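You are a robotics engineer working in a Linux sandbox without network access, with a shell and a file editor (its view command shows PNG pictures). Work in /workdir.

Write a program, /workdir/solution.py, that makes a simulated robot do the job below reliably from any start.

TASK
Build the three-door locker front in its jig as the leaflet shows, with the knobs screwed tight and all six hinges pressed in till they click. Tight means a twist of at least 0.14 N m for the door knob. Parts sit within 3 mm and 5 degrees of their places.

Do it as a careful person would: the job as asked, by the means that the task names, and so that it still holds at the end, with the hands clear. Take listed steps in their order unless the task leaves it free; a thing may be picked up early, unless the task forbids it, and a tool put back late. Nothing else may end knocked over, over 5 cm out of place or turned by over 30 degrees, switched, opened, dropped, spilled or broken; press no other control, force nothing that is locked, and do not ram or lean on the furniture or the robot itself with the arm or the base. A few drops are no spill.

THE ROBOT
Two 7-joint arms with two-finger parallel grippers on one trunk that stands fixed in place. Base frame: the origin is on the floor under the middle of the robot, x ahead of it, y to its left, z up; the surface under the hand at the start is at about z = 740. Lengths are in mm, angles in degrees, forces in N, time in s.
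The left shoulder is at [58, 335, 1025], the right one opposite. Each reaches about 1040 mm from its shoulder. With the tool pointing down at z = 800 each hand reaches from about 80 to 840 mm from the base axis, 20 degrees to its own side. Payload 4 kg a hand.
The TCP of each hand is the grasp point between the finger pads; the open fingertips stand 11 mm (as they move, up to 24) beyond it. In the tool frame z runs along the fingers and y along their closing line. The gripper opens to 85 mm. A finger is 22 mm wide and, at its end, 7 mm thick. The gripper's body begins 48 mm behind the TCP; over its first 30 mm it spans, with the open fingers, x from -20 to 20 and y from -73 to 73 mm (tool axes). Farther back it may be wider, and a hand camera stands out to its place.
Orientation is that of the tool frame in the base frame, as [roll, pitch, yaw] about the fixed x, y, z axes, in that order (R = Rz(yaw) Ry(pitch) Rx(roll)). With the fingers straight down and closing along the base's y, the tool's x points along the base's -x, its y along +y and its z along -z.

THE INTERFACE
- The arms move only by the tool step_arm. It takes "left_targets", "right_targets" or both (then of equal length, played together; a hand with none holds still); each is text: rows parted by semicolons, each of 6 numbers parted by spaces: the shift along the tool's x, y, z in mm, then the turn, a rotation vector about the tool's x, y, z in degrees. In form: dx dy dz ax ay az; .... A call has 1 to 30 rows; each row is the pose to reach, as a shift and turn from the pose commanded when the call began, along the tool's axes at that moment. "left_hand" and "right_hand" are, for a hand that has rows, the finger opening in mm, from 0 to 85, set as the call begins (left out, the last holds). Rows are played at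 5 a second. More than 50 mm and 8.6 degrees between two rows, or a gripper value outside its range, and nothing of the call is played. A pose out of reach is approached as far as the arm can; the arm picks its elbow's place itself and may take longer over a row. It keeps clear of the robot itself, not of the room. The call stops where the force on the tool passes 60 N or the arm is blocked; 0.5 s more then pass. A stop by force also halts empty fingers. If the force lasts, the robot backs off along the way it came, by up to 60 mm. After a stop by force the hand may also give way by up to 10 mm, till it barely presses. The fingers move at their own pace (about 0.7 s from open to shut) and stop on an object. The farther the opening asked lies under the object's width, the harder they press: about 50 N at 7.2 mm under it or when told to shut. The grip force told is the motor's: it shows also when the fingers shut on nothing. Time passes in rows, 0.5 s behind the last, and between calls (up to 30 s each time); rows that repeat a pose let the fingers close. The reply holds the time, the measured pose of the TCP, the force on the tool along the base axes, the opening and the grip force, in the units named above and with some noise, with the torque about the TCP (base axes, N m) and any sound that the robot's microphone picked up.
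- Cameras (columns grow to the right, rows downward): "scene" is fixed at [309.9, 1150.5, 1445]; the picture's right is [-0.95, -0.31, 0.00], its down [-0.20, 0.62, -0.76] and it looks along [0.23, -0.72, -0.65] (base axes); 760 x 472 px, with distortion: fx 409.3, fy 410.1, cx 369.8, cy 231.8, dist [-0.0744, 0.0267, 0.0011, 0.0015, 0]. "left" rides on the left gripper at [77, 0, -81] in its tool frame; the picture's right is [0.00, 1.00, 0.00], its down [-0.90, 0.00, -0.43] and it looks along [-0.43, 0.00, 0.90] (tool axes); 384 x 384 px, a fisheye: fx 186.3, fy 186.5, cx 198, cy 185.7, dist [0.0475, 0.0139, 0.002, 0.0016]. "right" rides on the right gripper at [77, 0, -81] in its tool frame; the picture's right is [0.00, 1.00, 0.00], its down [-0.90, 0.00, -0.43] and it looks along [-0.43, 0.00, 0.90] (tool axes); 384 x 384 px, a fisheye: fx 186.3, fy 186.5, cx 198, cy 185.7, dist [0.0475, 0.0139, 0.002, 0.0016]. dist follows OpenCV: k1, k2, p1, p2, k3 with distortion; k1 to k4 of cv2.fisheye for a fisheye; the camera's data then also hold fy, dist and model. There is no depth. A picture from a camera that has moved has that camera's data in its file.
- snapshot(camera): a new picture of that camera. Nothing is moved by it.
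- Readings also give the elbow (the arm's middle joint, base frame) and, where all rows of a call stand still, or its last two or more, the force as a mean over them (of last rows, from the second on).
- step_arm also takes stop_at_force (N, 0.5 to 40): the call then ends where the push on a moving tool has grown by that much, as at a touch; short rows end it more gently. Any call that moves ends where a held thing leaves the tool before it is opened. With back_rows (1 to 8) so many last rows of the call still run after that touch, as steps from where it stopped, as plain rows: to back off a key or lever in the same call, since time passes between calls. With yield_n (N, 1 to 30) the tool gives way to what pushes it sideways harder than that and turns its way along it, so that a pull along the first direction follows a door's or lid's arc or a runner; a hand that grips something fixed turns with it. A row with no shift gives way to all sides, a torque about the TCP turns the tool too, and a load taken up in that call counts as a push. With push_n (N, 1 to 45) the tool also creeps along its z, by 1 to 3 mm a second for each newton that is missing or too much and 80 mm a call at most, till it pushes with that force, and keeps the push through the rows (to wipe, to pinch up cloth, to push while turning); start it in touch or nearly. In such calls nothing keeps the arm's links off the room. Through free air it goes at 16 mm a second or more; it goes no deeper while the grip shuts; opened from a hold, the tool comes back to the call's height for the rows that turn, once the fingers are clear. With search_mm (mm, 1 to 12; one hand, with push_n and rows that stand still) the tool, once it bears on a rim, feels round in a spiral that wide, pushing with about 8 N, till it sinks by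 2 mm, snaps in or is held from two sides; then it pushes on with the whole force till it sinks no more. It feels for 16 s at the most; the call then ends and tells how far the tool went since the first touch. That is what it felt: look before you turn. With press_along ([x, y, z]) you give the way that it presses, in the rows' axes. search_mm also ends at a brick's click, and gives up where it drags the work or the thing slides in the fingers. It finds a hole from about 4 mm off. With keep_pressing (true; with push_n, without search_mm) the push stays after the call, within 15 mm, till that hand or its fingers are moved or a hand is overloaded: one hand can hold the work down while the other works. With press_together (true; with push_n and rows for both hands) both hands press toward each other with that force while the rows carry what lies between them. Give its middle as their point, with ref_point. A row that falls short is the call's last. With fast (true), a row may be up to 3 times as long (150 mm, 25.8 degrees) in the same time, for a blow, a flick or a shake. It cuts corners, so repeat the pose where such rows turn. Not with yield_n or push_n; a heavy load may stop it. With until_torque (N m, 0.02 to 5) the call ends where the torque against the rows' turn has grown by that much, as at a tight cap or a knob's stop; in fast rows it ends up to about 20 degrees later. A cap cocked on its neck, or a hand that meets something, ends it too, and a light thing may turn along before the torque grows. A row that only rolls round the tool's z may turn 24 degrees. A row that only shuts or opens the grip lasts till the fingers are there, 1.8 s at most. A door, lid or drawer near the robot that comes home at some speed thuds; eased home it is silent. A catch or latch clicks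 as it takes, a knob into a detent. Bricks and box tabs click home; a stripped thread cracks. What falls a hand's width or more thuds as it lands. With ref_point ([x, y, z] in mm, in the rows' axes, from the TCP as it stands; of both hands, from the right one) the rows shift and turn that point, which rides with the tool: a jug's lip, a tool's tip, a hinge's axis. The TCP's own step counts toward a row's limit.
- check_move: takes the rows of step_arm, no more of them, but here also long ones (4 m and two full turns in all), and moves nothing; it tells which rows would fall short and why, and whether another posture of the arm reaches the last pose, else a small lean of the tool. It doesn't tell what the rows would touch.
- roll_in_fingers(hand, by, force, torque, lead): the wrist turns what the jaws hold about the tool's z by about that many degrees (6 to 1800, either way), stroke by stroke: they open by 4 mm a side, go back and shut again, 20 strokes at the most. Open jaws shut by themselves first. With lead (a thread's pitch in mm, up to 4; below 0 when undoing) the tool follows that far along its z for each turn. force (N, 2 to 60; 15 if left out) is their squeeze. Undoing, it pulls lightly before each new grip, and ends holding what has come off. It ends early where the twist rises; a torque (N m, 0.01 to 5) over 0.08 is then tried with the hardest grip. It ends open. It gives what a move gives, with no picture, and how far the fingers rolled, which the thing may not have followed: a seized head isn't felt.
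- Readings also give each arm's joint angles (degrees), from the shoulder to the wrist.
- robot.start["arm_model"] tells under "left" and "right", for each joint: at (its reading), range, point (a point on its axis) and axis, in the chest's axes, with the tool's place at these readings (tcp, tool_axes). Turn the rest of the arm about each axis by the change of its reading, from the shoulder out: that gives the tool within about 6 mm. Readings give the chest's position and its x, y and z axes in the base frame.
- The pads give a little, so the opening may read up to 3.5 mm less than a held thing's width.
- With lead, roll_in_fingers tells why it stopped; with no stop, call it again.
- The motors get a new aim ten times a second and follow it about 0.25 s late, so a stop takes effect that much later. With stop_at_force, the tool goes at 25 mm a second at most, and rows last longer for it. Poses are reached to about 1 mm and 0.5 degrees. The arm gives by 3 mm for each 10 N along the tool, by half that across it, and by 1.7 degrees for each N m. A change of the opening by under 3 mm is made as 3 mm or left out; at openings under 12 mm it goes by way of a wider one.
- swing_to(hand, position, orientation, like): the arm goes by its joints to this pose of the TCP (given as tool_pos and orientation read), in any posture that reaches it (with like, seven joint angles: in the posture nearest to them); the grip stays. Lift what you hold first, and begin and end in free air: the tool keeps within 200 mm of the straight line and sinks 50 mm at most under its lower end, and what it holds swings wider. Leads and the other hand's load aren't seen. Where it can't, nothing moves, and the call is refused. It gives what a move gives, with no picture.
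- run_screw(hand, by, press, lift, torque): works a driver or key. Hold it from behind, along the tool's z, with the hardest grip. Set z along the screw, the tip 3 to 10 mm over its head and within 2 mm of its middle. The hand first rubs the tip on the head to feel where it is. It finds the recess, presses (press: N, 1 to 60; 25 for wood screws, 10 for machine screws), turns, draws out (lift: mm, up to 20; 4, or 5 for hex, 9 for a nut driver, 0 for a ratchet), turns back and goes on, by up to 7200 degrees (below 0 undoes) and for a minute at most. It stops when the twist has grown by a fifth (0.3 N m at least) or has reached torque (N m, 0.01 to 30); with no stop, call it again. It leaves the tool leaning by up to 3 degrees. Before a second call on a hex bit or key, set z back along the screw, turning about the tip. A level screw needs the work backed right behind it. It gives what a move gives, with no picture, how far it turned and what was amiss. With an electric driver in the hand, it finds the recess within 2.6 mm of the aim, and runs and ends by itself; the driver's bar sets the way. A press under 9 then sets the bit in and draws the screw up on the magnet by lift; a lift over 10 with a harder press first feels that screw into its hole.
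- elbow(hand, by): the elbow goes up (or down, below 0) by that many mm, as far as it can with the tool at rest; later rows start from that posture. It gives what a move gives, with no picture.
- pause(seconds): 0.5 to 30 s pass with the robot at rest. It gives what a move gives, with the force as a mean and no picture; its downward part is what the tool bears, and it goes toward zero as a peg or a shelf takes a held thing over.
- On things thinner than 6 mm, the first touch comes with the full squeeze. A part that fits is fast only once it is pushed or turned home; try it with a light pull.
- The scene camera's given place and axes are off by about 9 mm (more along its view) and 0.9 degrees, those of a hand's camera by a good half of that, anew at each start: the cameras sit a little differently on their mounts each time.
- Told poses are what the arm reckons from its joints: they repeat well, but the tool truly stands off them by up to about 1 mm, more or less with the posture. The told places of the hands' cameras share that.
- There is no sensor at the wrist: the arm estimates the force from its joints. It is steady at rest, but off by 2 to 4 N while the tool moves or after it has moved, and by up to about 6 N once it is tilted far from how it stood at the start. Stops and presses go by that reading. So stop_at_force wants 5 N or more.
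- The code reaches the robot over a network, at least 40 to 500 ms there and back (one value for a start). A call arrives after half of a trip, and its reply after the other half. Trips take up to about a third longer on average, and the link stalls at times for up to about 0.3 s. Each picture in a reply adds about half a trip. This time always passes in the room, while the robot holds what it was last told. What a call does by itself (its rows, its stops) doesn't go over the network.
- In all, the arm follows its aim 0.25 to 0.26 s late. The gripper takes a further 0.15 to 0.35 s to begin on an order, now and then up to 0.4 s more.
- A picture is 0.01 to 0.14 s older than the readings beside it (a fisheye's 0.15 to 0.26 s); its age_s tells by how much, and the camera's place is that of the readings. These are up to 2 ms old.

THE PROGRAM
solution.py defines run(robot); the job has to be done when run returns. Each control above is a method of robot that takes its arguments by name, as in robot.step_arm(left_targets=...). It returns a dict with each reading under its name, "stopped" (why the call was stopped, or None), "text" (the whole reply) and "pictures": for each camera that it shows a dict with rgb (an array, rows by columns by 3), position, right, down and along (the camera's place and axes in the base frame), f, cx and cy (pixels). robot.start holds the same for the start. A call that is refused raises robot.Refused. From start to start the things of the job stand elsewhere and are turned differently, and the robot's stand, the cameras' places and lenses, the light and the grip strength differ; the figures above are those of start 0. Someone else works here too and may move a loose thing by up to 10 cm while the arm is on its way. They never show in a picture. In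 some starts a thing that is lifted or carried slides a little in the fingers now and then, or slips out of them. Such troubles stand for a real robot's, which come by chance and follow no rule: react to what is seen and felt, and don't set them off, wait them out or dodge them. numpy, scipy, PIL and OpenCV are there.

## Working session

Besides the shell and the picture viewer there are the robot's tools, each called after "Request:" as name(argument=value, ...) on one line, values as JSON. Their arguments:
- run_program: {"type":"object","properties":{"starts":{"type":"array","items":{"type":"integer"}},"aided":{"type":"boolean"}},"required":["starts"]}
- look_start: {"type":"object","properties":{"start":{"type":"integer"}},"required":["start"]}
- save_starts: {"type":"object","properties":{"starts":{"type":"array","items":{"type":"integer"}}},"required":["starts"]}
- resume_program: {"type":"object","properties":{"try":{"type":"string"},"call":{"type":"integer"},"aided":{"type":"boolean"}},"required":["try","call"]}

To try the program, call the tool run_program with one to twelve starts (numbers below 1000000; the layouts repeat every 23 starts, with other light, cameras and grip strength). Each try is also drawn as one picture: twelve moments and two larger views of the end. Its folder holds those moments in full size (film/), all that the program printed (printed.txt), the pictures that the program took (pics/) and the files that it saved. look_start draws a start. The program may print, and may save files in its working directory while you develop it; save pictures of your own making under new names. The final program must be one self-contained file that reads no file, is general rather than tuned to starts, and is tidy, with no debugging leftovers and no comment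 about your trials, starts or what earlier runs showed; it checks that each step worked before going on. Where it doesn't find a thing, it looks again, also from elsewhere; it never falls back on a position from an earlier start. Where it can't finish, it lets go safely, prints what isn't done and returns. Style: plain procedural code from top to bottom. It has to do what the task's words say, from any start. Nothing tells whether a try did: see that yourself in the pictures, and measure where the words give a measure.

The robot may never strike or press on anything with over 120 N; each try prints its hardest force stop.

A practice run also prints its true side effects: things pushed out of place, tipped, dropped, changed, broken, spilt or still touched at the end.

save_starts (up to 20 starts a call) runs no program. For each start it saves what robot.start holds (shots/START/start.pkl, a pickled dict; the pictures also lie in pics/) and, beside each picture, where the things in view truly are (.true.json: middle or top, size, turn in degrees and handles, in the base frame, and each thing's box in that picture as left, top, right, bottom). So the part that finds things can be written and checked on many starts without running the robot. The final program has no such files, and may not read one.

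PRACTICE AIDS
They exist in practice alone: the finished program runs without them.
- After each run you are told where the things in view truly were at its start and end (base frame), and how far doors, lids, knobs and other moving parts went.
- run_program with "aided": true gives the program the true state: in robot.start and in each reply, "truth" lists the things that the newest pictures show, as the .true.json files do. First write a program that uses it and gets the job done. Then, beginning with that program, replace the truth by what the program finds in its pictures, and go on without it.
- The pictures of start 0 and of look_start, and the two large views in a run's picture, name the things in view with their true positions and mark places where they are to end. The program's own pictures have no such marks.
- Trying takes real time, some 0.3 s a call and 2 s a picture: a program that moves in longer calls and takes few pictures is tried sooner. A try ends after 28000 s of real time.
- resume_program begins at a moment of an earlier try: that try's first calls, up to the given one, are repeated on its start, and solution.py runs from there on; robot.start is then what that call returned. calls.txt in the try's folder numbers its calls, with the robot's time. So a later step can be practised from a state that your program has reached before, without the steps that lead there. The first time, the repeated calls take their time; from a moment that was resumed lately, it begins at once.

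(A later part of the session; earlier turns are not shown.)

```bash
cd /workdir; cat src/80_build.py src/30_shapes.py; ls runs/026_start232 runs/026_start234; cat dev/ctx.sh
```

```text
# ------------------------------------------------------------------------------------- the job

# In the leaflet's order: the homes on the jig, and the height over them at which a part enters.
HOMES = {
    "plain rail": ([(-RAIL_X, 0, 18)], 11),
    "drilled rail": ([(RAIL_X, 0, 18)], 11),
    "stile": ([(0, y, 18, 90) for y in NOTCHES], 18),
    "door": ([(0, y, 18) for y in BAYS], 18),
    "knob": ([(STUD_X, y, 38) for y in BAYS], 11),
    "hinge": ([(74.5, bay + y, 22.5) for bay in BAYS for y in HINGE_Y], 7.5),
}
KNOB_TORQUE = 0.28
PATIENCE = 20                           # moves and setbacks that one part may take


def empty_homes(kind):
    placed = [part["pose"] for part in state["parts"] if part["kind"] == kind and part["placed"]]
    homes = [state["jig"] @ level(*place) for place in HOMES[kind][0]]
    return [home for home in homes if all(gap(home, pose) > 15 for pose in placed)]


def landmarks(view, shape, home, places):
    """Where the marks that should lie at these places around a home truly are."""
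    found = []
    for place in places:
        mark = level(*(home[:2, 3] + state["jig"][:2, :2] @ place), FRAME_TOP, yaw_of(state["jig"]))
        mark, share = fit([view], shape, mark, (3, 3, 0, 0, 0, 0), (4, 2.5, 1.5, 1.5))
        note("mark", mark[:2, 3] - home[:2, 3], share)
        if share < 0.45:
            raise Trouble("the place for a part is not to be seen")
        found.append(mark[:2, 3])
    return np.array(found)


def true_seat(kind, hand, grip, target):
    """The target, corrected by a close look at what the part has to fit into."""
    yaw, centre, jig = tool_angles(hand, target @ grip["pose"])[0], target[:3, 3], state["jig"]
    if kind == "stile":
        near, far = landmarks(look(hand, centre, 170, yaw), NOTCH, target, ((-RAIL_X, 0), (RAIL_X, 0)))
    elif kind == "hinge":
        near, far = landmarks(look(hand, centre, 125, yaw), HOLE, target, ((-11.5, 0), (11.5, 0)))
    elif kind == "door":
        holes = [(RAIL_X + RAIL_HOLE_X, y) for y in HINGE_Y]
        far = landmarks(look(hand, centre + 60 * jig[:3, 0], 140, yaw), HOLE, target, holes).mean(0)
        near = far - 2 * holes[0][0] * jig[:2, 0]
    elif kind == "knob":
        door = level(*centre, yaw_of(jig)) @ level(-STUD_X, 0, -20)
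        door, share = fit([look(hand, centre, 140, yaw)], SHAPES["door"], door, (3, 3, 0, 0, 0, 1))
        note("stud", carried(door, (STUD_X, 0, 20)) - centre, share)
        if share < 0.3:
            raise Trouble("the door for a knob is not to be seen")
        return frame(carried(door, (STUD_X, 0, 20)), target[:3, :3])
    else:
        views = [look(hand, carried(jig, (0, y, 0)), 175, yaw) for y in (290, -290)]
        seen, share = fit(views, JIG, jig, (4, 4, 0, 0, 0, 0.5), (8, 4, 2, 1.5))
        note("jig", seen[:3, 3], yaw_of(seen), between(jig, seen), share)
        if share < 0.35:
            raise Trouble("the jig's edges are not to be seen")
        state["jig"] = seen
        return seen @ inv(jig) @ target
    askew = np.degrees(np.arctan2(*(far - near)[::-1])) - yaw_of(jig)
    return level(*(near + far) / 2, centre[2], yaw_of(target) + askew)


def lower_into(target):
    """Lowers the load into its seat, and feels around for the seat if it bears on a rim."""
    hand, kind = state["load"]["hand"], state["load"]["part"]["kind"]
    rim, enough = HOMES[kind][1], 7.5 if kind == "knob" else 2.2
    for twist in (0, 0.5, -0.5):
        travel(hand, tool_for(target, rim + 16))
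        check_load()
        aim = target @ level(0, 0, 0, twist)
        move(hand, tool_for(aim, rim + 4), pace=15, hold=1, within=1)
        feel(hand, tool_for(aim, -2), 6, 2)
        note("down", between(target, held_pose()))
        if still_held() and held_pose()[2, 3] - target[2, 3] > enough:
            push(hand, 14, [tool(hand)] * 3, search_mm=5 if kind == "knob" else 3)
            note("search", between(target, held_pose()))
        if not still_held():
            raise Trouble(f"a {kind} slipped out of the fingers")
        if held_pose()[2, 3] - target[2, 3] < enough:
            return
        rise(hand, 15)
    raise Trouble(f"a {kind} does not go into its place")


def square_up(target):
    """Turns a hinge that is in its holes about the peg in the rail, which draws the door into line."""
    hand, now = state["load"]["hand"], held_pose()
    peg = frame(now[:3, 3] + 11.5 * state["jig"][:3, 0])
    askew = wrap(yaw_of(target) - yaw_of(state["jig"]), 180)
    note("askew", askew, wrap(yaw_of(now) - yaw_of(state["jig"]), 180))
    if abs(askew) > 1.2:
        move(hand, peg @ level(0, 0, 0, -1.2 * askew) @ inv(peg) @ tool(hand), pace=5, hold=1)


def screw_tight(hand, centre):
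    """Turns the knob in the fingers, centred anew after each turn, until the twist has risen to the torque."""
    for _ in range(12):
        reply = order("roll_in_fingers", hand=hand, by=360, torque=KNOB_TORQUE, lead=1)
        rep(hand, "roll")
        if "rose to the torque" in reply["text"]:
            return
        if read(hand, "width") < 35:
            break
        play(hand, [tool_pose(centre, tool_angles(hand, tool(hand))[0])] * 3)
    raise Trouble("a knob does not get tight")


def press_home(part):
    """Presses on a hinge's knuckle until it has clicked and does not pop out again when let go."""
    presses = islice(workable(part, part["pose"], PRESSES["hinge"]), 12)
    presses = sorted(presses, key=lambda choice: choice[1]["cost"] + 4 * (gap(tool(choice[0]), part["pose"]) > 250))
    if not presses:
        raise Trouble("a hinge is out of reach")
    hand, press = presses[0]
    for attempt in range(6):
        pops = state["heard"].count("pop")
        height = touch_top(hand, part, press)
        if abs(height) > 5.5:
            raise Trouble("a hinge is not in its holes")
        push(hand, 45, [tool(hand)] * 10)
        if attempt and "snap" not in state["heard"]:
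            play(hand, [shifted(tool(hand), dz=-3)] * 3)
        note("pressed", height, tool(hand)[2, 3] - (part["pose"] @ press["pose"])[2, 3], read(hand, "wrist_force"), state["heard"])
        rise(hand, 40)
        if (part["placed"] or "snap" in state["heard"]) and state["heard"].count("pop") == pops:
            note("stays", state["heard"])
            state["heard"] = ""
            return
    raise Trouble("a hinge does not click")


def check_seat(hand, part):
    """Looks whether the part lies flush in its place."""
    kind, target = part["kind"], part["pose"]
    view = look(hand, target[:3, 3], 125 if kind in PIECES else 170, tool_angles(hand, tool(hand))[0])
    pose, share = fit([view], SHAPES[kind], target, (3, 3, 5, 0, 0, 0) if kind == "knob" else (3, 3, 5, 3, 3, 1))
    note("verify", kind, between(target, pose), share)
    view["dbg"] = (kind, pose)
    if share < 0.45 or gap(pose, target) > 4.5 or pose[2, 3] - target[2, 3] > (4 if kind in PIECES else 2.6):
        raise Trouble(f"a {kind} does not lie flush in its place")


def carry_out(how, part, hand, grip, target):
    """Makes one planned move, unless a close look calls for a new plan."""
    kind = part["kind"]
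    in_place = how == "fit" and lies_in(part, target)
    if how == "fit" and not in_place:
        target = true_seat(kind, hand, grip, target)
    if not inspect(hand, part, grip):
        return
    if how == "drag":
        return drag(hand, part, grip, target)
    if how == "relay":
        grasp(hand, part, grip)
        lift()
        return lay_down(target)
    if in_place:
        target = flattened(part["pose"], target[2, 3])
    if kind == "knob" or not in_place:
        grasp(hand, part, grip)
        if not in_place:
            lift()
            lower_into(target)
        if kind == "knob":
            part["pose"] = held_pose()
            screw_tight(hand, (target @ grip["pose"])[:3, 3])
        if kind == "hinge":
            square_up(target)
        release()
    part["pose"] = target
    check_seat(hand, part)
    if kind == "hinge":
        press_home(part)
    part["placed"] = True


def set_back(trouble, parts):
    """Notes a setback, after which these parts have to be found anew."""
    print(f"Setback: {trouble}.")
    note("SETBACK", trouble, traceback.format_exc() * (not isinstance(trouble, Trouble)))
    for part in parts:
        part.update(placed=False, lost=True)
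    state.update(setbacks=state["setbacks"] + 1, upset=True)


def install(kind):
    """Fills the empty homes of one kind. After a setback it lets go, finds the part anew and goes on."""
    patience = PATIENCE
    while empty_homes(kind):
        if patience <= 0:
            raise Trouble(f"{len(empty_homes(kind))} of the {SHAPES[kind]['count']} {kind}s could not be fitted")
        in_doubt, patience = [], patience - 1
        try:
            if state["upset"]:
                let_go()
            find_lost_parts()
            if not loose(kind):
                search_for(kind, state["jig"])
            if not loose(kind):
                patience -= 6
                raise Trouble(f"no loose {kind} is to be seen")
            in_doubt = loose(kind)
            step = next_move(kind, empty_homes(kind))
            note("step", kind, step["how"], step["hand"], step["grip"]["cost"], step["part"]["pose"][:2, 3], step["target"][:2, 3], tilt_of(step["target"]))
            in_doubt = [step["part"]]
            carry_out(step["how"], step["part"], step["hand"], step["grip"], step["target"])
            if step["part"]["placed"]:
                patience = PATIENCE
                state.update(setbacks=0, tried=[])
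            mark(f"{kind}{len(empty_homes(kind))}")
        except (Trouble, ValueError) as trouble:
            set_back(trouble, in_doubt)


def go_over_hinges():
    """Presses every hinge once more, as fitting one may loosen its neighbour."""
    for part in sorted(state["parts"], key=lambda part: part["pose"][1, 3]):
        if part["kind"] == "hinge":
            try:
                press_home(part)
            except Trouble as trouble:
                set_back(trouble, [part])
                install("hinge")


def run(robot):
    state.update(robot=robot, reading=robot.start, load=None, heard="", setbacks=0, tried=[], upset=False)
    to_do = list(HOMES)
    try:
        get_to_know_the_bench()
        mark("known")
        while to_do:
            install(to_do[0])
            if to_do[0] == "hinge":
                go_over_hinges()
            to_do.pop(0)
        print("The locker front is built.")
    except Exception as trouble:
        note("STOPPED", traceback.format_exc())
        print(f"Stopped: {trouble}. Not done: {', '.join(kind + 's' for kind in to_do)}.")
    try:
        let_go()
        for hand in HANDS:
            travel(hand, PARKING[hand])
    except Exception as trouble:
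        print(f"The hands are not parked: {trouble}.")


# --------------------------------------------------------------------------------------- parts

BOARD = TABLE + 9                       # top of the jig's board
FRAME_TOP = BOARD + 18
BLOCK_TOP, TRAY_TOP = TABLE + 22, TABLE + 14
BENCH = (-288, 462, -685, 685)          # the bench top around the jig's middle
RAIL_X = 93                             # the rails' middles, to both sides of the jig's middle
NOTCHES = (-294, -98, 98, 294)
BAYS = (-196, 0, 196)
HINGE_Y = (-48, 48)                     # from a door's middle
RAIL_HOLE_X, DOOR_HOLE_X, STUD_X = -7, 62.7, -45.5

RAIL_ENDS = np.r_[-337, [y + side for y in NOTCHES for side in (-18.3, 18.3)], 337].reshape(-1, 2)
RAIL_EDGES = np.vstack([box_edges((-18, 18), y) for y in RAIL_ENDS])
RAIL_HOLES = round_edges([(RAIL_HOLE_X, bay + y) for bay in BAYS for y in HINGE_Y], 3.8, -1)
DOOR_EDGES = box_edges((-73.5, 73.5), (-78.5, 78.5))
DOOR_HOLES = round_edges([(DOOR_HOLE_X, y) for y in HINGE_Y], 3.8, -1)
JIG_EDGES = box_edges((-127.5, 127.5), (-355, 355))
HINGE_EDGES = box_edges((-21, 21), (-15, 15), -1)

# depth and rise reach from a part's frame down to its foot and up to its top; turns are the yaws
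# at which it fits alike; mix weighs red, green and blue so that its edges stand out.
PINE = dict(colour="pale", mix=(0.5, 0.3, 0.2), faint=0.015, depth=18, rise=0)
BLACK = dict(colour="black", mix=(0.2, 0.6, 0.2), faint=0.006)
SHAPES = {
    "door": dict(colour="orange", mix=(1, 0, -0.6), faint=0.012, depth=18, rise=0, size=(147, 157), count=3,
                 mix_aloft=(1, -0.6, -0.9), turns=(0,), outline=np.vstack([DOOR_EDGES, DOOR_HOLES])),
    "drilled rail": dict(PINE, size=(36, 674), count=1, turns=(0,), outline=np.vstack([RAIL_EDGES, RAIL_HOLES])),
    "plain rail": dict(PINE, size=(36, 674), count=1, turns=(0, 180), outline=RAIL_EDGES),
    "stile": dict(PINE, size=(36, 222), count=4, turns=(0, 180), outline=box_edges((-18, 18), (-111, 111))),
    "hinge": dict(BLACK, depth=11, rise=8, size=(42, 32), count=6, turns=(0, 180), outline=np.vstack([
        HINGE_EDGES[(abs(HINGE_EDGES[:, 0]) > 9) & (np.hypot(*HINGE_EDGES[:, :2].T) < 23.5)],
        round_edges([(-11.5, 0), (11.5, 0)], 3.5, 1)])),
    "knob": dict(BLACK, depth=20, rise=6, size=(30, 30), count=3, turns=range(0, 360, 30),
                 outline=round_edges([(0, 0)], 15, -1, 36)),
}
JIG = dict(mix=(1, -1, 0), faint=0.003, size=(255, 710),
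           outline=JIG_EDGES[(abs(JIG_EDGES[:, 1]) < 300) | (abs(JIG_EDGES[:, 0]) < 55)])
NOTCH_EDGES = np.vstack([box_edges((-18, 18), y) for y in ((-42, -18.3), (18.3, 42))])
NOTCH_EDGES[abs(NOTCH_EDGES[:, 1]) < 19, 7] = 2
NOTCH = dict(PINE, outline=NOTCH_EDGES[abs(NOTCH_EDGES[:, 1]) < 41])
HOLE = dict(mix=(0.7, 0.3, 0), faint=0.015, outline=round_edges([(0, 0)], 3.8, -1, 20))
BARE_DOOR = dict(SHAPES["door"], outline=DOOR_EDGES)
LEAFLET_FOOT = dict(mix=(1, -0.7, 0), faint=0.01, outline=np.array([[0, y, 0, -1, 0, 0, 1, 2] for y in range(-190, 191, 5)]))


def aloft(shape):
    """The shape as it stands out best over the pine frame."""
    return dict(shape, mix=shape.get("mix_aloft", shape["mix"]))


def rings(*sections, x=0.0):
    """Points on level circles, each given by its radius and its height."""
    return np.array([(x + r * a, r * b, z) for r, z in sections for a, b in heading(np.arange(0, 360, 24)).T])


# The small parts as convex pieces from the foot up, black (1) or bright (0), and the turns from
# upright in which they come to rest after a fall.
PIECES = {
    "knob": [(rings((9.5, -20), (7, -3)), 1), (rings((15, -3), (15, 5), (11, 6)), 1)],
    "hinge": [*[(rings((2.5, -11), (3.3, -9), (3.3, -2), x=x), 0) for x in (-11.5, 11.5)],
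              (np.vstack([box_points((-x, x), (-y, y), (-2, 0), 50) for x, y in ((21, 13), (19, 15))]), 1),
              *[(rings((3.3, 0), x=x), 0) for x in (-11.5, 11.5)],
              (rings((4, -16), (4, 16))[:, (0, 2, 1)] + 4 * UP, 1)],
}
RESTS = {"knob": ((0, 0, 0), (0, 72, 0), (0, 180, 0)),
         "hinge": ((0, 0, 0), (33, 0, 0), (88, 0, 0), (0, 160, 0), (0, 180, 0))}
runs/026_start232:
calls.txt
film
film.png
log.pkl
moves.txt
notes.txt
pics
printed.txt
solution.py

runs/026_start234:
calls.txt
film
film.png
pics
printed.txt
solution.py
#!/bin/bash
# ctx.sh RUN from to : notes and moves interleaved
( sed -E 's/^\[([0-9]+) /\1.5 [/' runs/$1/notes.txt | grep -v "FAILED MOVE\| goal \[" ; [ -z "$4" ] && sed -E 's/ r[0-9]+ J\[.*\] F/ F/; s/; the commanded pose.*//' runs/$1/moves.txt ) | awk -v a=$2 -v b=$3 '$1+0>=a && $1+0<=b' | sort -s -n -k1,1 | sed 's/  */ /g' | cut -c1-${W:-170}
```

```bash
cd /workdir; cat runs/026_start234/printed.txt; tail -90 runs/026_start234/calls.txt | cut -c1-160; ls runs/026_start234/pics | tail -8
```

```text
Setback: a stile did not come up with the fingers.
Setback: the place for a part is not to be seen.
Setback: the place for a part is not to be seen.
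Setback: the place for a part is not to be seen.
Setback: the place for a part is not to be seen.
Setback: the place for a part is not to be seen.
Setback: the place for a part is not to be seen.
Setback: the place for a part is not to be seen.
Setback: the place for a part is not to be seen.
Setback: the place for a part is not to be seen.
Setback: the place for a part is not to be seen.
Setback: the place for a part is not to be seen.
Setback: the place for a part is not to be seen.
Setback: the place for a part is not to be seen.
Setback: the place for a part is not to be seen.
191 320.1 s step_arm
192 320.1 s snapshot
193 322.4 s step_arm
194 322.4 s snapshot
195 326.5 s step_arm
196 326.5 s snapshot
197 327.7 s step_arm
198 329.3 s step_arm
199 332.5 s step_arm
200 332.5 s snapshot
201 335.1 s step_arm
202 335.2 s snapshot
203 337.4 s step_arm
204 337.4 s snapshot
205 339.8 s step_arm
206 339.9 s snapshot
207 343.7 s step_arm
208 343.8 s snapshot
209 347.2 s step_arm
210 347.3 s snapshot
211 349.8 s step_arm
212 349.9 s snapshot
213 352.1 s step_arm
214 352.1 s snapshot
215 354.4 s step_arm
216 354.4 s snapshot
217 358.3 s step_arm
218 358.4 s snapshot
219 361.6 s step_arm
220 361.6 s snapshot
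221 364.2 s step_arm
222 364.2 s snapshot
223 366.4 s step_arm
224 366.5 s snapshot
225 368.7 s step_arm
226 368.8 s snapshot
227 372.7 s step_arm
228 372.8 s snapshot
229 373.9 s step_arm
230 375.8 s step_arm
231 378.9 s step_arm
232 379.0 s snapshot
233 381.5 s step_arm
234 381.6 s snapshot
235 383.8 s step_arm
236 383.9 s snapshot
237 386.1 s step_arm
238 386.1 s snapshot
239 389.5 s step_arm
240 389.6 s snapshot
241 393.0 s step_arm
242 393.0 s snapshot
243 395.6 s step_arm
244 395.6 s snapshot
245 397.9 s step_arm
246 397.9 s snapshot
247 400.1 s step_arm
248 400.2 s snapshot
249 404.0 s step_arm
250 404.1 s snapshot
251 407.3 s step_arm
252 407.4 s snapshot
253 409.9 s step_arm
254 409.9 s snapshot
255 412.1 s step_arm
256 412.2 s snapshot
257 414.4 s step_arm
258 414.5 s snapshot
259 418.3 s step_arm
260 418.3 s snapshot
261 419.7 s step_arm
262 421.3 s step_arm
263 424.5 s step_arm
264 424.5 s snapshot
265 427.0 s step_arm
266 427.0 s snapshot
267 429.2 s step_arm
268 429.3 s snapshot
269 431.5 s step_arm
270 431.6 s snapshot
271 435.2 s step_arm
272 435.2 s snapshot
273 438.7 s step_arm
274 438.7 s snapshot
275 441.2 s step_arm
276 441.3 s snapshot
277 443.5 s step_arm
278 443.6 s snapshot
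279 445.8 s step_arm
280 445.8 s snapshot
312_right.json
312_right.png
314_right.json
314_right.png
317_right.json
317_right.png
319_right.json
319_right.png
```

View /workdir/runs/026_start234/film.png

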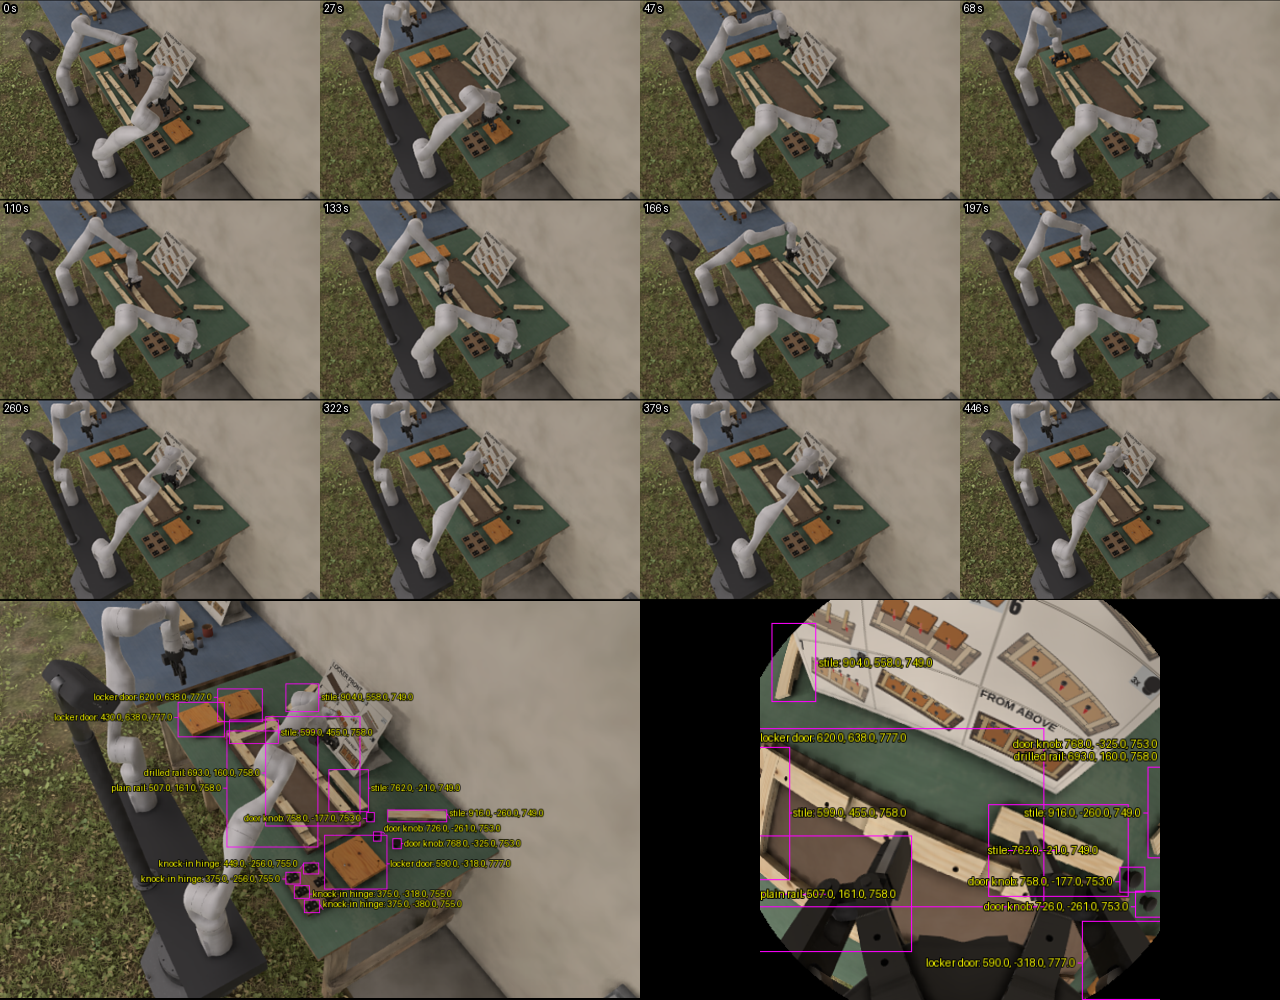

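```bash
cd /workdir; cat src/20_camera.py src/40_find.py
```

```text
# ------------------------------------------------------------------------------------- cameras

CAMERA_MOUNT = frame((77, 0, -81), np.array([[0, -0.9026, -0.4305], [1, 0, 0], [0, -0.4305, 0.9026]]))


def box_points(x, y, z, step):
    sides = [np.linspace(a, b, int(np.ceil(abs(b - a) / step)) + 1) for a, b in (x, y, z)]
    return np.stack(np.meshgrid(*sides), -1).reshape(-1, 3)


def gripper_boxes(opening):
    """Finger pads, finger links and palm, as ranges along the tool's axes."""
    tip, half = tip_length(opening), opening / 2
    boxes = [((-38, 38), (-42, 42), (-140, -52))]
    for s in (1, -1):
        boxes.append(((-11, 11), (s * half, s * (half + 8)), (tip - 36, tip)))
        boxes.append(((-15, 15), (s * max(half - 6, 0), s * (half + 31)), (tip - 58, tip - 36)))
        boxes.append(((-20, 20), (0, s * (52 + half / 2)), (-78, tip - 58)))
    return boxes


def camera_of(view, offset=None):
    """The camera's pose, from the tool's pose and the calibrated offset of its mount."""
    return nudged(view["tool"] @ CAMERA_MOUNT, state["mount"][view["hand"]] if offset is None else offset)


def pixels(view, points, camera=None):
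    q = carried(inv(camera_of(view) if camera is None else camera), points)
    radius = np.maximum(np.hypot(q[..., 0], q[..., 1]), 1e-9)
    angle = np.arctan2(radius, q[..., 2])
    scale = angle * np.polyval(np.r_[view["dist"][3::-1], 1], angle * angle) / radius
    return np.stack([view["cx"] + view["f"] * q[..., 0] * scale, view["cy"] + view["fy"] * q[..., 1] * scale], -1)


def clear_pixels(view):
    """Mask of the pixels that show the scene rather than the lens rim, the gripper or its load."""
    calibrated = state["mount"][view["hand"]].any()
    if view.get("masked") != (calibrated, len(view["hidden"])):
        mask = np.zeros(view["rgb"].shape[:2], np.uint8)
        cv2.circle(mask, (int(view["cx"]), int(view["cy"])), int(view["f"] * 1.12), 1, -1)
        for points in view["hidden"]:
            outline = cv2.convexHull(pixels(view, points).astype(np.float32))
            cv2.fillConvexPoly(mask, outline.round().astype(np.int32), 0)
        margin = np.ones((5, 5) if calibrated else (31, 31), np.uint8)
        view.update(mask=cv2.erode(mask, margin, borderValue=0), masked=(calibrated, len(view["hidden"])))
    return view["mask"]


def picture(hand):
    """A picture from the hand's camera. The hand must have stood still for two rows."""
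    view = dict(order("snapshot", camera=hand)["pictures"][hand])
    hidden = [carried(tool(hand), box_points(*box, 12)) for box in gripper_boxes(float(read(hand, "width")))]
    view.update(hand=hand, tool=tool(hand), hidden=hidden)
    return view


def log_colours(view):
    logs = np.log(cv2.GaussianBlur(view["rgb"].astype(np.float32), (0, 0), 0.7) + 2)
    cast = state["cast"][view["hand"]]
    return logs[..., 0] - logs[..., 1] - cast[0], logs[..., 1] - logs[..., 2] - cast[1], logs[..., 1]


def ground_light(view):
    """The logarithm of the bench's brightness in this picture."""
    if "ground" not in view:
        red, yellow, light = log_colours(view)
        plain = (clear_pixels(view) > 0) & (yellow > 0.06) & (yellow < 0.36) & (light > 3.7)
        ground = np.r_[light[plain & (red < -0.07)], light[plain & (red > 0.13) & (light < 5.05)] + 0.22]
        view["ground"] = np.median(ground) if len(ground) > 1500 else 4.7
    return view["ground"]


def balance_white(views):
    """Takes out a camera's colour cast, by the green of the bench."""
    red, yellow, light = np.concatenate([np.array(log_colours(view))[:, clear_pixels(view) > 0] for view in views], 1)
    green = (red < -0.05) & (yellow > 0) & (yellow < 0.4) & (light > 3.7)
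    if green.sum() > 3000:
        state["cast"][views[0]["hand"]] += (np.median(red[green]) + 0.19, np.median(yellow[green]) - 0.2)


def exposure(view):
    return np.exp(1.6 * (ground_light(view) - 4.7))


def ramp(value, low, high):
    return np.clip((value - low) / (high - low), 0, 1)


def colour_maps(view):
    """Per pixel, from 0 to 1: how well it passes for bench, jig, door, pine or a black part."""
    if "maps" not in view:
        red, yellow, light = log_colours(view)
        light = light - ground_light(view)
        orange = ramp(yellow, 0.38, 0.5) * ramp(red, 0.12, 0.22) * ramp(light, -0.7, -0.4)
        dim = ramp(light, -0.9, -0.7) * ramp(light, 0.5, 0.35)
        neutral = ramp(red, -0.13, -0.07) * ramp(red + yellow + np.minimum(light + 0.85, 0) / 2, 0.37, 0.3)
        view["maps"] = {
            "green": ramp(red, 0, -0.06) * dim,
            "brown": ramp(red, 0.05, 0.11) * dim * (1 - orange),
            "orange": orange,
            "pale": ramp(light, 0.2, 0.4) * ramp(red, -0.09, -0.04) * ramp(yellow, 0.5, 0.4),
            "black": np.float32(ramp(light, -0.25, -0.5) * neutral),
        }
    return view["maps"]


def grid_points(area, z, cell):
    xs, ys = np.arange(area[0], area[1], cell), np.arange(area[2], area[3], cell)
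    return np.stack(np.broadcast_arrays(xs[:, None], ys[None, :], z), -1)


def sample(image, where):
    where = where.astype(np.float32)
    return cv2.remap(image.astype(np.float32), where[..., 0], where[..., 1], cv2.INTER_LINEAR)


def top_view(views, colours, points):
    """Colour maps added up on a level grid, each place taken from the steepest views of it."""
    total, weights = 0, 1e-12
    for view in views:
        where = pixels(view, points)
        ray = camera_of(view)[:3, 3] - points
        distance = np.linalg.norm(ray, axis=-1)
        weight = (sample(clear_pixels(view), where) > 0.99) * (ray[..., 2] / distance) ** 16 * (300 / distance) ** 3
        total = total + weight * sample(sum(colour_maps(view)[colour] for colour in colours), where)
        weights = weights + weight
    return np.minimum(total / weights, 1).astype(np.float32)


def rectangle_kernel(size, yaw, cell, rim):
    """Weights that average a turned rectangle and take off the average of a rim around it."""
    half = int(np.hypot(size[0] / 2 + rim[1], size[1] / 2 + rim[1]) / cell) + 1
    x, y = np.meshgrid(*[np.arange(-half, half + 1) * cell] * 2, indexing="ij")
    c, s = heading(yaw)
    out_x, out_y = abs(c * x + s * y) - size[0] / 2, abs(c * y - s * x) - size[1] / 2
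    inside = np.maximum(out_x, out_y) < -1
    sides = (out_x > rim[0]) & (out_x < rim[1]) & (out_y < 0)
    ends = (out_y > rim[0]) & (out_y < rim[1]) & (out_x < 0)
    return (inside / inside.sum() - 0.6 * sides / sides.sum() - 0.4 * ends / ends.sum()).astype(np.float32)


def find_rectangles(image, points, size, yaws, count, least, rim=(3, 13)):
    """Poses and scores of the best separate rectangles of this size in a top view."""
    cell = points[1, 0, 0] - points[0, 0, 0]
    best, best_yaw = np.full(image.shape, -1.0), np.zeros(image.shape)
    for yaw in yaws:
        score = cv2.filter2D(image, -1, rectangle_kernel(size, yaw, cell, rim), borderType=cv2.BORDER_CONSTANT)
        best_yaw[score > best] = yaw
        best = np.maximum(best, score)
    found = []
    while len(found) < count and best.max() > least:
        at = np.unravel_index(np.argmax(best), best.shape)
        pose = level(*points[at], best_yaw[at])
        found.append((pose, best[at]))
        local = carried(inv(pose), points)
        best[(abs(local[..., 0]) < size[0] * 0.9) & (abs(local[..., 1]) < size[1] * 0.8)] = -1
    return found


# -------------------------------------------------------------------------------- edge fitting
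# An outline is an array of rows: a point on an edge, the edge's outward normal, +1 if the inside
# is the brighter side or -1 if it is the darker one, and a group (along y, along x, or round).

def straight_edge(start, end, sign=1):
    """The outside lies to the right of the way from start to end."""
    start, end = np.array(start, float), np.array(end, float)
    length = np.linalg.norm(end - start)
    dx, dy = (end - start) / length
    places = np.linspace(2, length - 2, max(int(length / 3), 4))
    return np.array([[start[0] + s * dx, start[1] + s * dy, 0, dy, -dx, 0, sign, round(abs(dx))] for s in places])


def box_edges(x, y, sign=1):
    corners = [(x[0], y[0]), (x[1], y[0]), (x[1], y[1]), (x[0], y[1])]
    return np.vstack([straight_edge(corners[k], corners[(k + 1) % 4], sign) for k in range(4)])


def round_edges(centres, radius, sign, count=12):
    normals = heading(np.arange(count) * 360 / count).T
    return np.array([[x + radius * a, y + radius * b, 0, a, b, 0, sign, 2] for x, y in centres for a, b in normals])


def edges_toward(outline, eye):
    """Leaves out the straight edges whose side face the eye sees, as their place is ambiguous."""
    return outline[(outline[:, 7] == 2) | (((outline[:, :3] - eye) * outline[:, 3:6]).sum(1) > -3)]


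def edge_slopes(view, shape, outline, pose, span, camera):
    """Slope of the picture across each edge point, for offsets of up to span mm.

    Returns the offsets, the slopes, the points' pixels and their pixel step for 1 mm outward.
    """
    points, normals = carried(pose, outline[:, :3]), outline[:, 3:6] @ pose[:3, :3].T
    at = pixels(view, points, camera)
    tangent = pixels(view, points + np.cross(pose[:3, 2], normals) * 0.5, camera) - at
    tangent /= np.linalg.norm(tangent, axis=1, keepdims=True)
    step = (pixels(view, points + normals * 0.5, camera) - at) * 2
    step -= tangent * (step * tangent).sum(1, keepdims=True)
    offsets = np.arange(-span - 1.6, span + 1.61, 0.2)
    where = at[:, None] + step[:, None] * offsets[None, :, None]
    if shape["mix"] not in view:
        view[shape["mix"]] = spline_filter((view["rgb"] / 255) ** 1.6 @ shape["mix"] / exposure(view), mode="nearest")
    profiles = map_coordinates(view[shape["mix"]], [where[..., 1], where[..., 0]], mode="nearest", prefilter=False)
    slopes = -gaussian_filter1d(profiles, 2.0, order=1, axis=1) * outline[:, 6:7] / 0.2
    slopes /= np.maximum(np.linalg.norm(step, axis=1, keepdims=True), 0.3)
    slopes[sample(clear_pixels(view), where)[:, 8:-8].min(1) < 0.99] = np.nan
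    return offsets[7:-7], slopes[:, 7:-7], at, step


def edge_points(view, shape, pose, span, camera):
    """The outline's rows that are in sight, those that are found, their pixels and normals."""
    eye = carried(inv(pose), camera[:3, 3])
    outline = edges_toward(shape["outline"], eye)
    outline = outline[np.hypot(*(outline[:, :2] - eye[:2]).T) < 1.9 * eye[2]]
    if not len(outline):
        return outline, outline, np.zeros((0, 2)), np.zeros((0, 2))
    offsets, slopes, at, step = edge_slopes(view, shape, outline, pose, span, camera)
    in_sight = ~np.isnan(slopes[:, 0])
    slopes = np.nan_to_num(slopes)
    peak = 1 + np.argmax(slopes[:, 1:-1] * np.exp(-0.5 * (offsets[1:-1] / span) ** 2), 1)
    rows = np.arange(len(outline))
    for _ in range(3):
        rising = np.sign(slopes[rows, peak + 1] - slopes[rows, peak - 1]).astype(int)
        peak = np.clip(peak + rising * (slopes[rows, peak + rising] > slopes[rows, peak]), 1, len(offsets) - 2)
    a, b, c = slopes[rows, peak - 1], slopes[rows, peak], slopes[rows, peak + 1]
    found = in_sight & (b > shape["faint"]) & (b >= a) & (b >= c)
    offset = offsets[peak] + 0.1 * (a - c) / np.minimum(a - 2 * b + c, -1e-9)
    normal = step / np.linalg.norm(step, axis=1, keepdims=True)
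    return outline[in_sight], outline[found], (at + step * offset[:, None])[found], normal[found]


def fit(views, shape, pose, spread, spans=(7, 3.5, 2, 1.5), pivot=np.eye(4), mount=False):
    """Fits a shape's outline to the views.

    spread holds how far the pose may be off along and about the axes of the pivot, a frame on the
    part (0 where it is certain). Returns the pose and the share of the outline in sight that
    agrees with it; its worst group counts most. With mount, the camera is calibrated on the way.
    """
    hand = views[0]["hand"]
    spread = np.r_[spread, 0.3, (10, 10, 10, 1.5, 1.5, 1.5) if mount else np.zeros(6)]
    free = spread > 0
    values = np.zeros(13)

    def unpack(trial):
        full = np.zeros(13)
        full[free] = trial
        cameras = [camera_of(view, state["mount"][hand] + full[7:] if mount else None) for view in views]
        return nudged(pose @ pivot, full) @ inv(pivot), full[6], cameras

    def errors(trial):
        placed, swell, cameras = unpack(trial)
        return np.concatenate([((pixels(view, carried(placed, rows[:, :3]), camera) - at) * normal).sum(1)
                               + swell * rows[:, 6] for view, camera, (_, rows, at, normal) in zip(views, cameras, seen)])

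    def residuals(trial):
        error = errors(trial) / max(0.5, span / 4)
        return np.r_[np.sign(error) * np.sqrt(np.log1p(error ** 2)), trial / spread[free]]

    for span in spans:
        placed, _, cameras = unpack(values[free])
        seen = [edge_points(view, shape, placed, span, camera) for view, camera in zip(views, cameras)]
        if sum(len(found[1]) for found in seen) < 8:
            return pose, 0.0
        values[free] = least_squares(residuals, values[free], x_scale=spread[free], max_nfev=15, ftol=1e-4).x
    in_sight, found = (np.concatenate([rows[k][:, 7] for rows in seen]) for k in (0, 1))
    agreeing = found[abs(errors(values[free])) < 0.8]
    shares = [((agreeing == group).sum() + 0.5) / ((in_sight == group).sum() + 1) for group in set(shape["outline"][:, 7])]
    if mount:
        state["mount"][hand] = state["mount"][hand] + values[7:]
    return unpack(values[free])[0], float(np.mean(shares) + min(shares)) / 2


# ------------------------------------------------------------------------------ finding things
# A solid is the pose of a top face and its size; it fills all the room below that face.

def solids(without=None):
    """The bench, the trunk, the jig with its pockets, the other fixtures and the parts."""
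    found = [(level(0, 0, TABLE), (9000, 9000)), (level(0, 0, 1300), (290, 600))]
    if "jig" in state:
        found.append((state["jig"], JIG["size"]))
        found += [(state["jig"] @ level(x, y, 11), (69, 38)) for x in (-RAIL_X, RAIL_X) for y in (-336, 336)]
    found += state["fixtures"]
    for part in state["parts"]:
        if part is not without:
            shape = SHAPES[part["kind"]]
            top = (part["pose"] @ level(0, 0, shape["rise"]), shape["size"])
            found.append((frame(part["pose"][:3, 3] + 20 * UP), (46, 46)) if tumbled(part) else top)
            if part["kind"] == "door":
                found.append((part["pose"] @ level(STUD_X, 0, 11), (12, 12)))
    return found


def tumbled(part):
    return part["kind"] in PIECES and tilt_of(part["pose"]) > 8


def loose(kind):
    return [part for part in state["parts"] if part["kind"] == kind and not part["placed"]]


def outside(points, pose, size):
    """How far the points lie beside a rectangle; below 0 where they are over it."""
    return (abs(carried(inv(pose), points)[..., :2]) - np.array(size) / 2).max(-1)


def clearance(points, obstacles):
    frames = np.linalg.inv([pose for pose, _ in obstacles])
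    local = points @ frames[:, :3, :3].transpose(0, 2, 1) + frames[:, None, :3, 3]
    beside = abs(local[..., :2]) - np.array([size for _, size in obstacles])[:, None] / 2
    return float(np.maximum(beside.max(-1), local[..., 2]).min())


def without_small_parts(views, but=None):
    """The views with the known knobs and hinges masked."""
    pieces = [carried(part["pose"], points) for part in state["parts"] if part is not but
              for points, _ in PIECES.get(part["kind"], ())]
    return [dict(view, hidden=view["hidden"] + pieces) for view in views]


def bench_grid(z):
    x, y = state["jig"][:2, 3]
    return grid_points(np.array(BENCH) + (x, x, y, y), z, 3)


def steepest(views, pose):
    """The views that show this place, the closest and steepest first."""
    def slant(view):
        ray = camera_of(view)[:3, 3] - pose[:3, 3]
        return np.hypot(*ray[:2]) / ray[2] + np.linalg.norm(ray) / 400

    return sorted((view for view in views if sample(clear_pixels(view), pixels(view, pose[None, None, :3, 3])) > 0), key=slant)


def floor_under(pose, without=None):
    return max(float(top[2, 3]) for top, size in solids(without)
               if top[2, 3] < FRAME_TOP + 5 and tilt_of(top) < 10 and outside(pose[:3, 3], top, size) < 0)


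def resting_heights(kind, pose, without=None):
    """The heights at which a part may lie flat here: a door also on a block, a hinge also in holes."""
    floor = floor_under(pose, without)
    heights = [floor + SHAPES[kind]["depth"]] + [floor + 2] * (kind == "hinge" and floor > BOARD)
    return [BLOCK_TOP + 18] * (kind == "door" and floor == TABLE) + sorted(heights, key=lambda z: abs(z - pose[2, 3]))


def uncovered(kind, pose):
    """The shape with only so much of its outline as no leaning door lies over."""
    outline = SHAPES[kind]["outline"]
    for door in loose("door") if kind != "door" else ():
        if tilt_of(door["pose"]) > 2:
            outline = outline[outside(carried(pose, outline[:, :3]), door["pose"], SHAPES["door"]["size"]) > 6]
    return dict(SHAPES[kind], outline=outline)


def measure(views, kind, pose, heights):
    """Fits a part that lies flat at one of the heights, or else a wooden one that leans on something."""
    shape, best, best_share = uncovered(kind, pose), pose, -1.0
    for z in heights:
        for spans in ((6, 3, 2, 1.5), (14, 7, 3.5, 2, 1.5)):
            flat, share = fit(views, shape, flattened(pose, z), (8, 8, 0, 0, 0, 4 * (kind != "knob")), spans)
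            if share > best_share + (0.15 if z != heights[0] else 0):
                best, best_share = flat, share
            if best_share > 0.8:
                return best, best_share
    if kind not in PIECES:
        leaning, share = fit(views, aloft(shape), pose, (10, 10, 15, 8, 8, 4), (12, 7, 3.5, 2, 1.5))
        if share > max(best_share + 0.15, 0.7) and (tilt_of(leaning) > 3.5 or abs(leaning[2, 3] - best[2, 3]) > 4):
            return leaning, share
    return best, best_share


def recognise(views, kind, rough):
    """Fits a part near a rough pose, whichever way round it lies."""
    guesses = [level(0, 0, 0, yaw) for yaw in {"door": (0, 90, 180, 270), "drilled rail": (0, 180)}.get(kind, (0,))]
    guesses += [level(0, y, 0) for y in (-20, 20) if kind == "stile"]
    return best_of(measure(views, kind, rough @ guess, resting_heights(kind, rough)) for guess in guesses)


def missing(kind):
    return SHAPES[kind]["count"] - sum(part["kind"] == kind for part in state["parts"])


def add_part(kind, pose):
    if missing(kind) and all(gap(pose, part["pose"]) > 18 for part in state["parts"] if part["kind"] == kind):
        state["parts"].append({"kind": kind, "pose": pose, "placed": False, "lost": False})


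def candidates(views, kind):
    """Rough poses and scores of patches that have a part's colour and size and are no known part."""
    shape = SHAPES[kind]
    points = bench_grid(BLOCK_TOP + 18 if kind == "door" else TABLE + 18)
    image = top_view(without_small_parts(views), [shape["colour"]], points)
    for part in state["parts"]:
        if SHAPES[part["kind"]]["colour"] == shape["colour"] != "black":
            image[outside(points, part["pose"], SHAPES[part["kind"]]["size"]) < 4] = 0
    image[:5] *= kind not in PIECES                     # the dark stand shows past the bench's edge
    leaflet = carried(inv(state["leaflet"]), points)
    image[(leaflet[..., 0] > 0) & (abs(leaflet[..., 1]) < 215 + leaflet[..., 0] * (kind in PIECES) / 4)] = 0
    yaws = np.arange(-90, 90, min(1000 / shape["size"][1], 15))
    return find_rectangles(image, points, shape["size"], yaws, missing(kind) + 2, 0.3)


def find(views, kind):
    """Notes the missing parts of this kind that the views show beyond doubt."""
    found = []
    for rough, score in candidates(views, kind) if missing(kind) else ():
        pose, share = rough, 0
        for view in steepest(views, rough)[:3]:
            if share < 0.8:
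                pose, share = best_of([(pose, share), recognise([view], kind, rough)])
        found.append((pose, (2 * share + score) / 3))
    for pose, share in sorted(found, key=lambda result: -result[1]):
        note("found", kind, pose[:3, 3], yaw_of(pose), tilt_of(pose), share) if missing(kind) else None
        if share > 0.72:
            add_part(kind, pose)


def find_fixtures(views):
    """Notes the hinge tray and the blocks that have no door on them."""
    for z, size, colours, count in ((TRAY_TOP, (126, 164), ["brown", "black"], 1), (BLOCK_TOP, (84, 84), ["brown"], 3)):
        points = bench_grid(z)
        image = top_view(views, colours, points)
        for top, known in solids()[2:]:
            image[outside(points, top, known) < 6] = 0
        state["fixtures"] += [(pose, size) for pose, _ in find_rectangles(image, points, size, range(-90, 90, 3), count, 0.65)]


def find_leaflet(views):
    """Notes the leaflet, which leans back from its foot behind the jig."""
    points = bench_grid(TABLE + 8)
    ahead = carried(inv(state["jig"]), points)[..., 0]
    image = (1 - top_view(views, ["green"], points)) * (ahead > 170) * ramp(ahead, 900, 200)
    for part in state["parts"]:
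        image[outside(points, part["pose"], SHAPES[part["kind"]]["size"]) < 8] = 0
    foot = find_rectangles(image, points, (40, 420), np.arange(-8, 8.1, 1), 1, 0.3, rim=(2, 12))
    state["leaflet"] = state["jig"] @ level(215, 0, -12)
    if foot:
        rough = flattened(foot[0][0], TABLE) @ level(-24, 0, 0)
        state["leaflet"] = fit(steepest(views, rough)[:2], LEAFLET_FOOT, rough, (20, 0, 0, 0, 0, 5), (24, 12, 5, 2))[0]
    face = state["leaflet"] @ frame(axes=turn((0, -60, 0))) @ level(150, 0, 2)
    state["fixtures"].append((face, (320, 440 if foot else 600)))


def take_stock(views):
    state["leaflet"] = state["jig"] @ level(BENCH[1], 0, 0)
    find_fixtures(views)
    for kind in ("door", "drilled rail", "plain rail", "stile"):
        find(views, kind)
    find_leaflet(views)
    for kind in ("stile", "hinge", "knob"):
        find(views, kind)
```

```bash
cd /workdir; cat dev/show.py; ls runs/026_start234/pics/*.png | sed 's/.*\///' | tr '\n' ' '; sed -n 60,190p runs/026_start234/calls.txt | awk '{printf "%s:%s:%s  ", $1,$2,$4}'
```

```text
exec(open('/workdir/dev/L.py').read())
d=pickle.load(open(f'/workdir/runs/{sys.argv[1]}/log.pkl','rb')); state.update(d['state']); V=d['views']; ims=[]
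sc=2 if len(sys.argv)<7 else 1.3
for n in sys.argv[2:]:
    v=V[int(n)]; im=cv2.resize(v['rgb'][:,:,::-1],None,fx=sc,fy=sc,interpolation=cv2.INTER_CUBIC)
    if 'dbg' in v and not n.startswith('0'): draw(v,SHAPES[v['dbg'][0]] if isinstance(v['dbg'][0],str) else v['dbg'][0],v['dbg'][1],sc,im)
    cv2.putText(im,f"{n} {v['stack'][-2:]}",(5,20),0,0.5,(255,255,255),1); ims.append(im)
c=2 if len(ims)<5 else 3
while len(ims)%c and len(ims)>1: ims.append(ims[0]*0)
cv2.imwrite('/workdir/m.png',np.vstack([np.hstack(ims[i:i+c]) for i in range(0,len(ims),c)]))
000_left.png 000_right.png 000_scene.png 007_right.png 009_right.png 012_right.png 014_right.png 016_right.png 019_right.png 021_right.png 024_right.png 026_right.png 031_left.png 034_left.png 036_left.png 039_left.png 041_left.png 044_left.png 046_left.png 049_left.png 051_left.png 054_left.png 056_left.png 061_left.png 064_left.png 066_left.png 073_left.png 077_left.png 084_left.png 086_left.png 089_left.png 091_left.png 098_left.png 102_left.png 109_left.png 111_left.png 113_left.png 123_left.png 125_left.png 127_left.png 130_left.png 132_left.png 134_left.png 141_left.png 145_left.png 153_left.png 157_right.png 161_right.png 163_right.png 165_right.png 168_right.png 170_right.png 174_right.png 176_right.png 179_right.png 181_right.png 183_right.png 185_right.png 187_right.png 190_right.png 192_right.png 194_right.png 198_right.png 201_right.png 203_right.png 205_right.png 207_right.png 209_right.png 211_right.png 214_right.png 216_right.png 218_right.png 220_right.png 222_right.png 224_right.png 227_right.png 229_right.png 233_right.png 235_right.png 237_right.png 240_right.png 242_right.png 244_right.png 246_right.png 248_right.png 250_right.png 253_right.png 255_right.png 257_right.png 259_right.png 261_right.png 263_right.png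 268_right.png 270_right.png 272_right.png 274_right.png 276_right.png 278_right.png 280_right.png 282_right.png 285_right.png 287_right.png 289_right.png 291_right.png 293_right.png 295_right.png 297_right.png 302_right.png 304_right.png 306_right.png 308_right.png 310_right.png 312_right.png 314_right.png 317_right.png 319_right.png 60:110.0:step_arm  61:111.0:step_arm  62:111.1:snapshot  63:112.1:step_arm  64:114.8:step_arm  65:116.0:step_arm  66:117.1:step_arm  67:118.9:step_arm  68:119.0:snapshot  69:121.9:step_arm  70:122.0:snapshot  71:126.0:step_arm  72:126.1:snapshot  73:128.9:step_arm  74:129.0:snapshot  75:130.4:step_arm  76:132.8:step_arm  77:134.8:step_arm  78:136.5:step_arm  79:137.5:step_arm  80:137.5:snapshot  81:140.6:step_arm  82:141.5:step_arm  83:141.6:snapshot  84:142.6:step_arm  85:145.1:step_arm  86:146.3:step_arm  87:147.4:step_arm  88:149.2:step_arm  89:149.2:snapshot  90:152.9:step_arm  91:153.0:snapshot  92:156.3:step_arm  93:156.3:snapshot  94:157.8:step_arm  95:160.1:step_arm  96:161.8:step_arm  97:163.4:step_arm  98:164.5:step_arm  99:166.1:step_arm  100:169.7:step_arm  101:169.7:snapshot  102:172.3:step_arm  103:172.3:snapshot  104:174.6:step_arm  105:174.6:snapshot  106:176.8:step_arm  107:176.9:snapshot  108:181.0:step_arm  109:181.1:snapshot  110:184.4:step_arm  111:184.4:snapshot  112:186.2:step_arm  113:188.6:step_arm  114:190.3:step_arm  115:192.2:step_arm  116:193.2:step_arm  117:193.2:snapshot  118:196.7:step_arm  119:197.6:step_arm  120:197.7:snapshot  121:198.7:step_arm  122:200.6:step_arm  123:218.6:step_arm  124:219.8:step_arm  125:220.9:step_arm  126:222.7:step_arm  127:222.8:snapshot  128:225.5:step_arm  129:231.5:step_arm  130:231.6:snapshot  131:232.8:step_arm  132:234.4:step_arm  133:237.5:step_arm  134:237.6:snapshot  135:240.2:step_arm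  136:240.2:snapshot  137:242.5:step_arm  138:242.5:snapshot  139:244.7:step_arm  140:244.8:snapshot  141:248.6:step_arm  142:248.7:snapshot  143:249.9:step_arm  144:251.4:step_arm  145:254.6:step_arm  146:254.7:snapshot  147:257.3:step_arm  148:257.4:snapshot  149:259.6:step_arm  150:259.6:snapshot  151:261.9:step_arm  152:261.9:snapshot  153:265.8:step_arm  154:265.8:snapshot  155:269.2:step_arm  156:269.3:snapshot  157:271.8:step_arm  158:271.9:snapshot  159:274.1:step_arm  160:274.2:snapshot  161:276.4:step_arm  162:276.4:snapshot  163:280.4:step_arm  164:280.5:snapshot  165:281.5:step_arm  166:283.1:step_arm  167:286.3:step_arm  168:286.3:snapshot  169:288.9:step_arm  170:289.0:snapshot  171:291.2:step_arm  172:291.2:snapshot  173:293.4:step_arm  174:293.5:snapshot  175:297.4:step_arm  176:297.5:snapshot  177:300.9:step_arm  178:301.0:snapshot  179:303.6:step_arm  180:303.6:snapshot  181:305.8:step_arm  182:305.9:snapshot  183:308.1:step_arm  184:308.2:snapshot  185:312.1:step_arm  186:312.1:snapshot  187:315.2:step_arm  188:315.2:snapshot  189:317.8:step_arm  190:317.9:snapshot  
```

```bash
cd /workdir; cat > dev/mont.py <<'E'
import sys,glob,cv2,numpy as np
ims=[]
sc=2 if len(sys.argv)<7 else 1.3
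for n in sys.argv[2:]:
    f=glob.glob(f'/workdir/runs/{sys.argv[1]}/pics/{int(n):03d}_*.png')[0]
    im=cv2.resize(cv2.imread(f),None,fx=sc,fy=sc,interpolation=cv2.INTER_CUBIC)
    cv2.putText(im,f.split('/')[-1],(5,20),0,0.5,(255,255,255),1); ims.append(im)
c=2 if len(ims)<5 else 3
while len(ims)%c and len(ims)>1: ims.append(ims[0]*0)
cv2.imwrite('/workdir/m.png',np.vstack([np.hstack(ims[i:i+c]) for i in range(0,len(ims),c)]))
E
python3 dev/mont.py 026_start234 111 113 123 125 134 141 145 153 157
```

```text
(no output)
```

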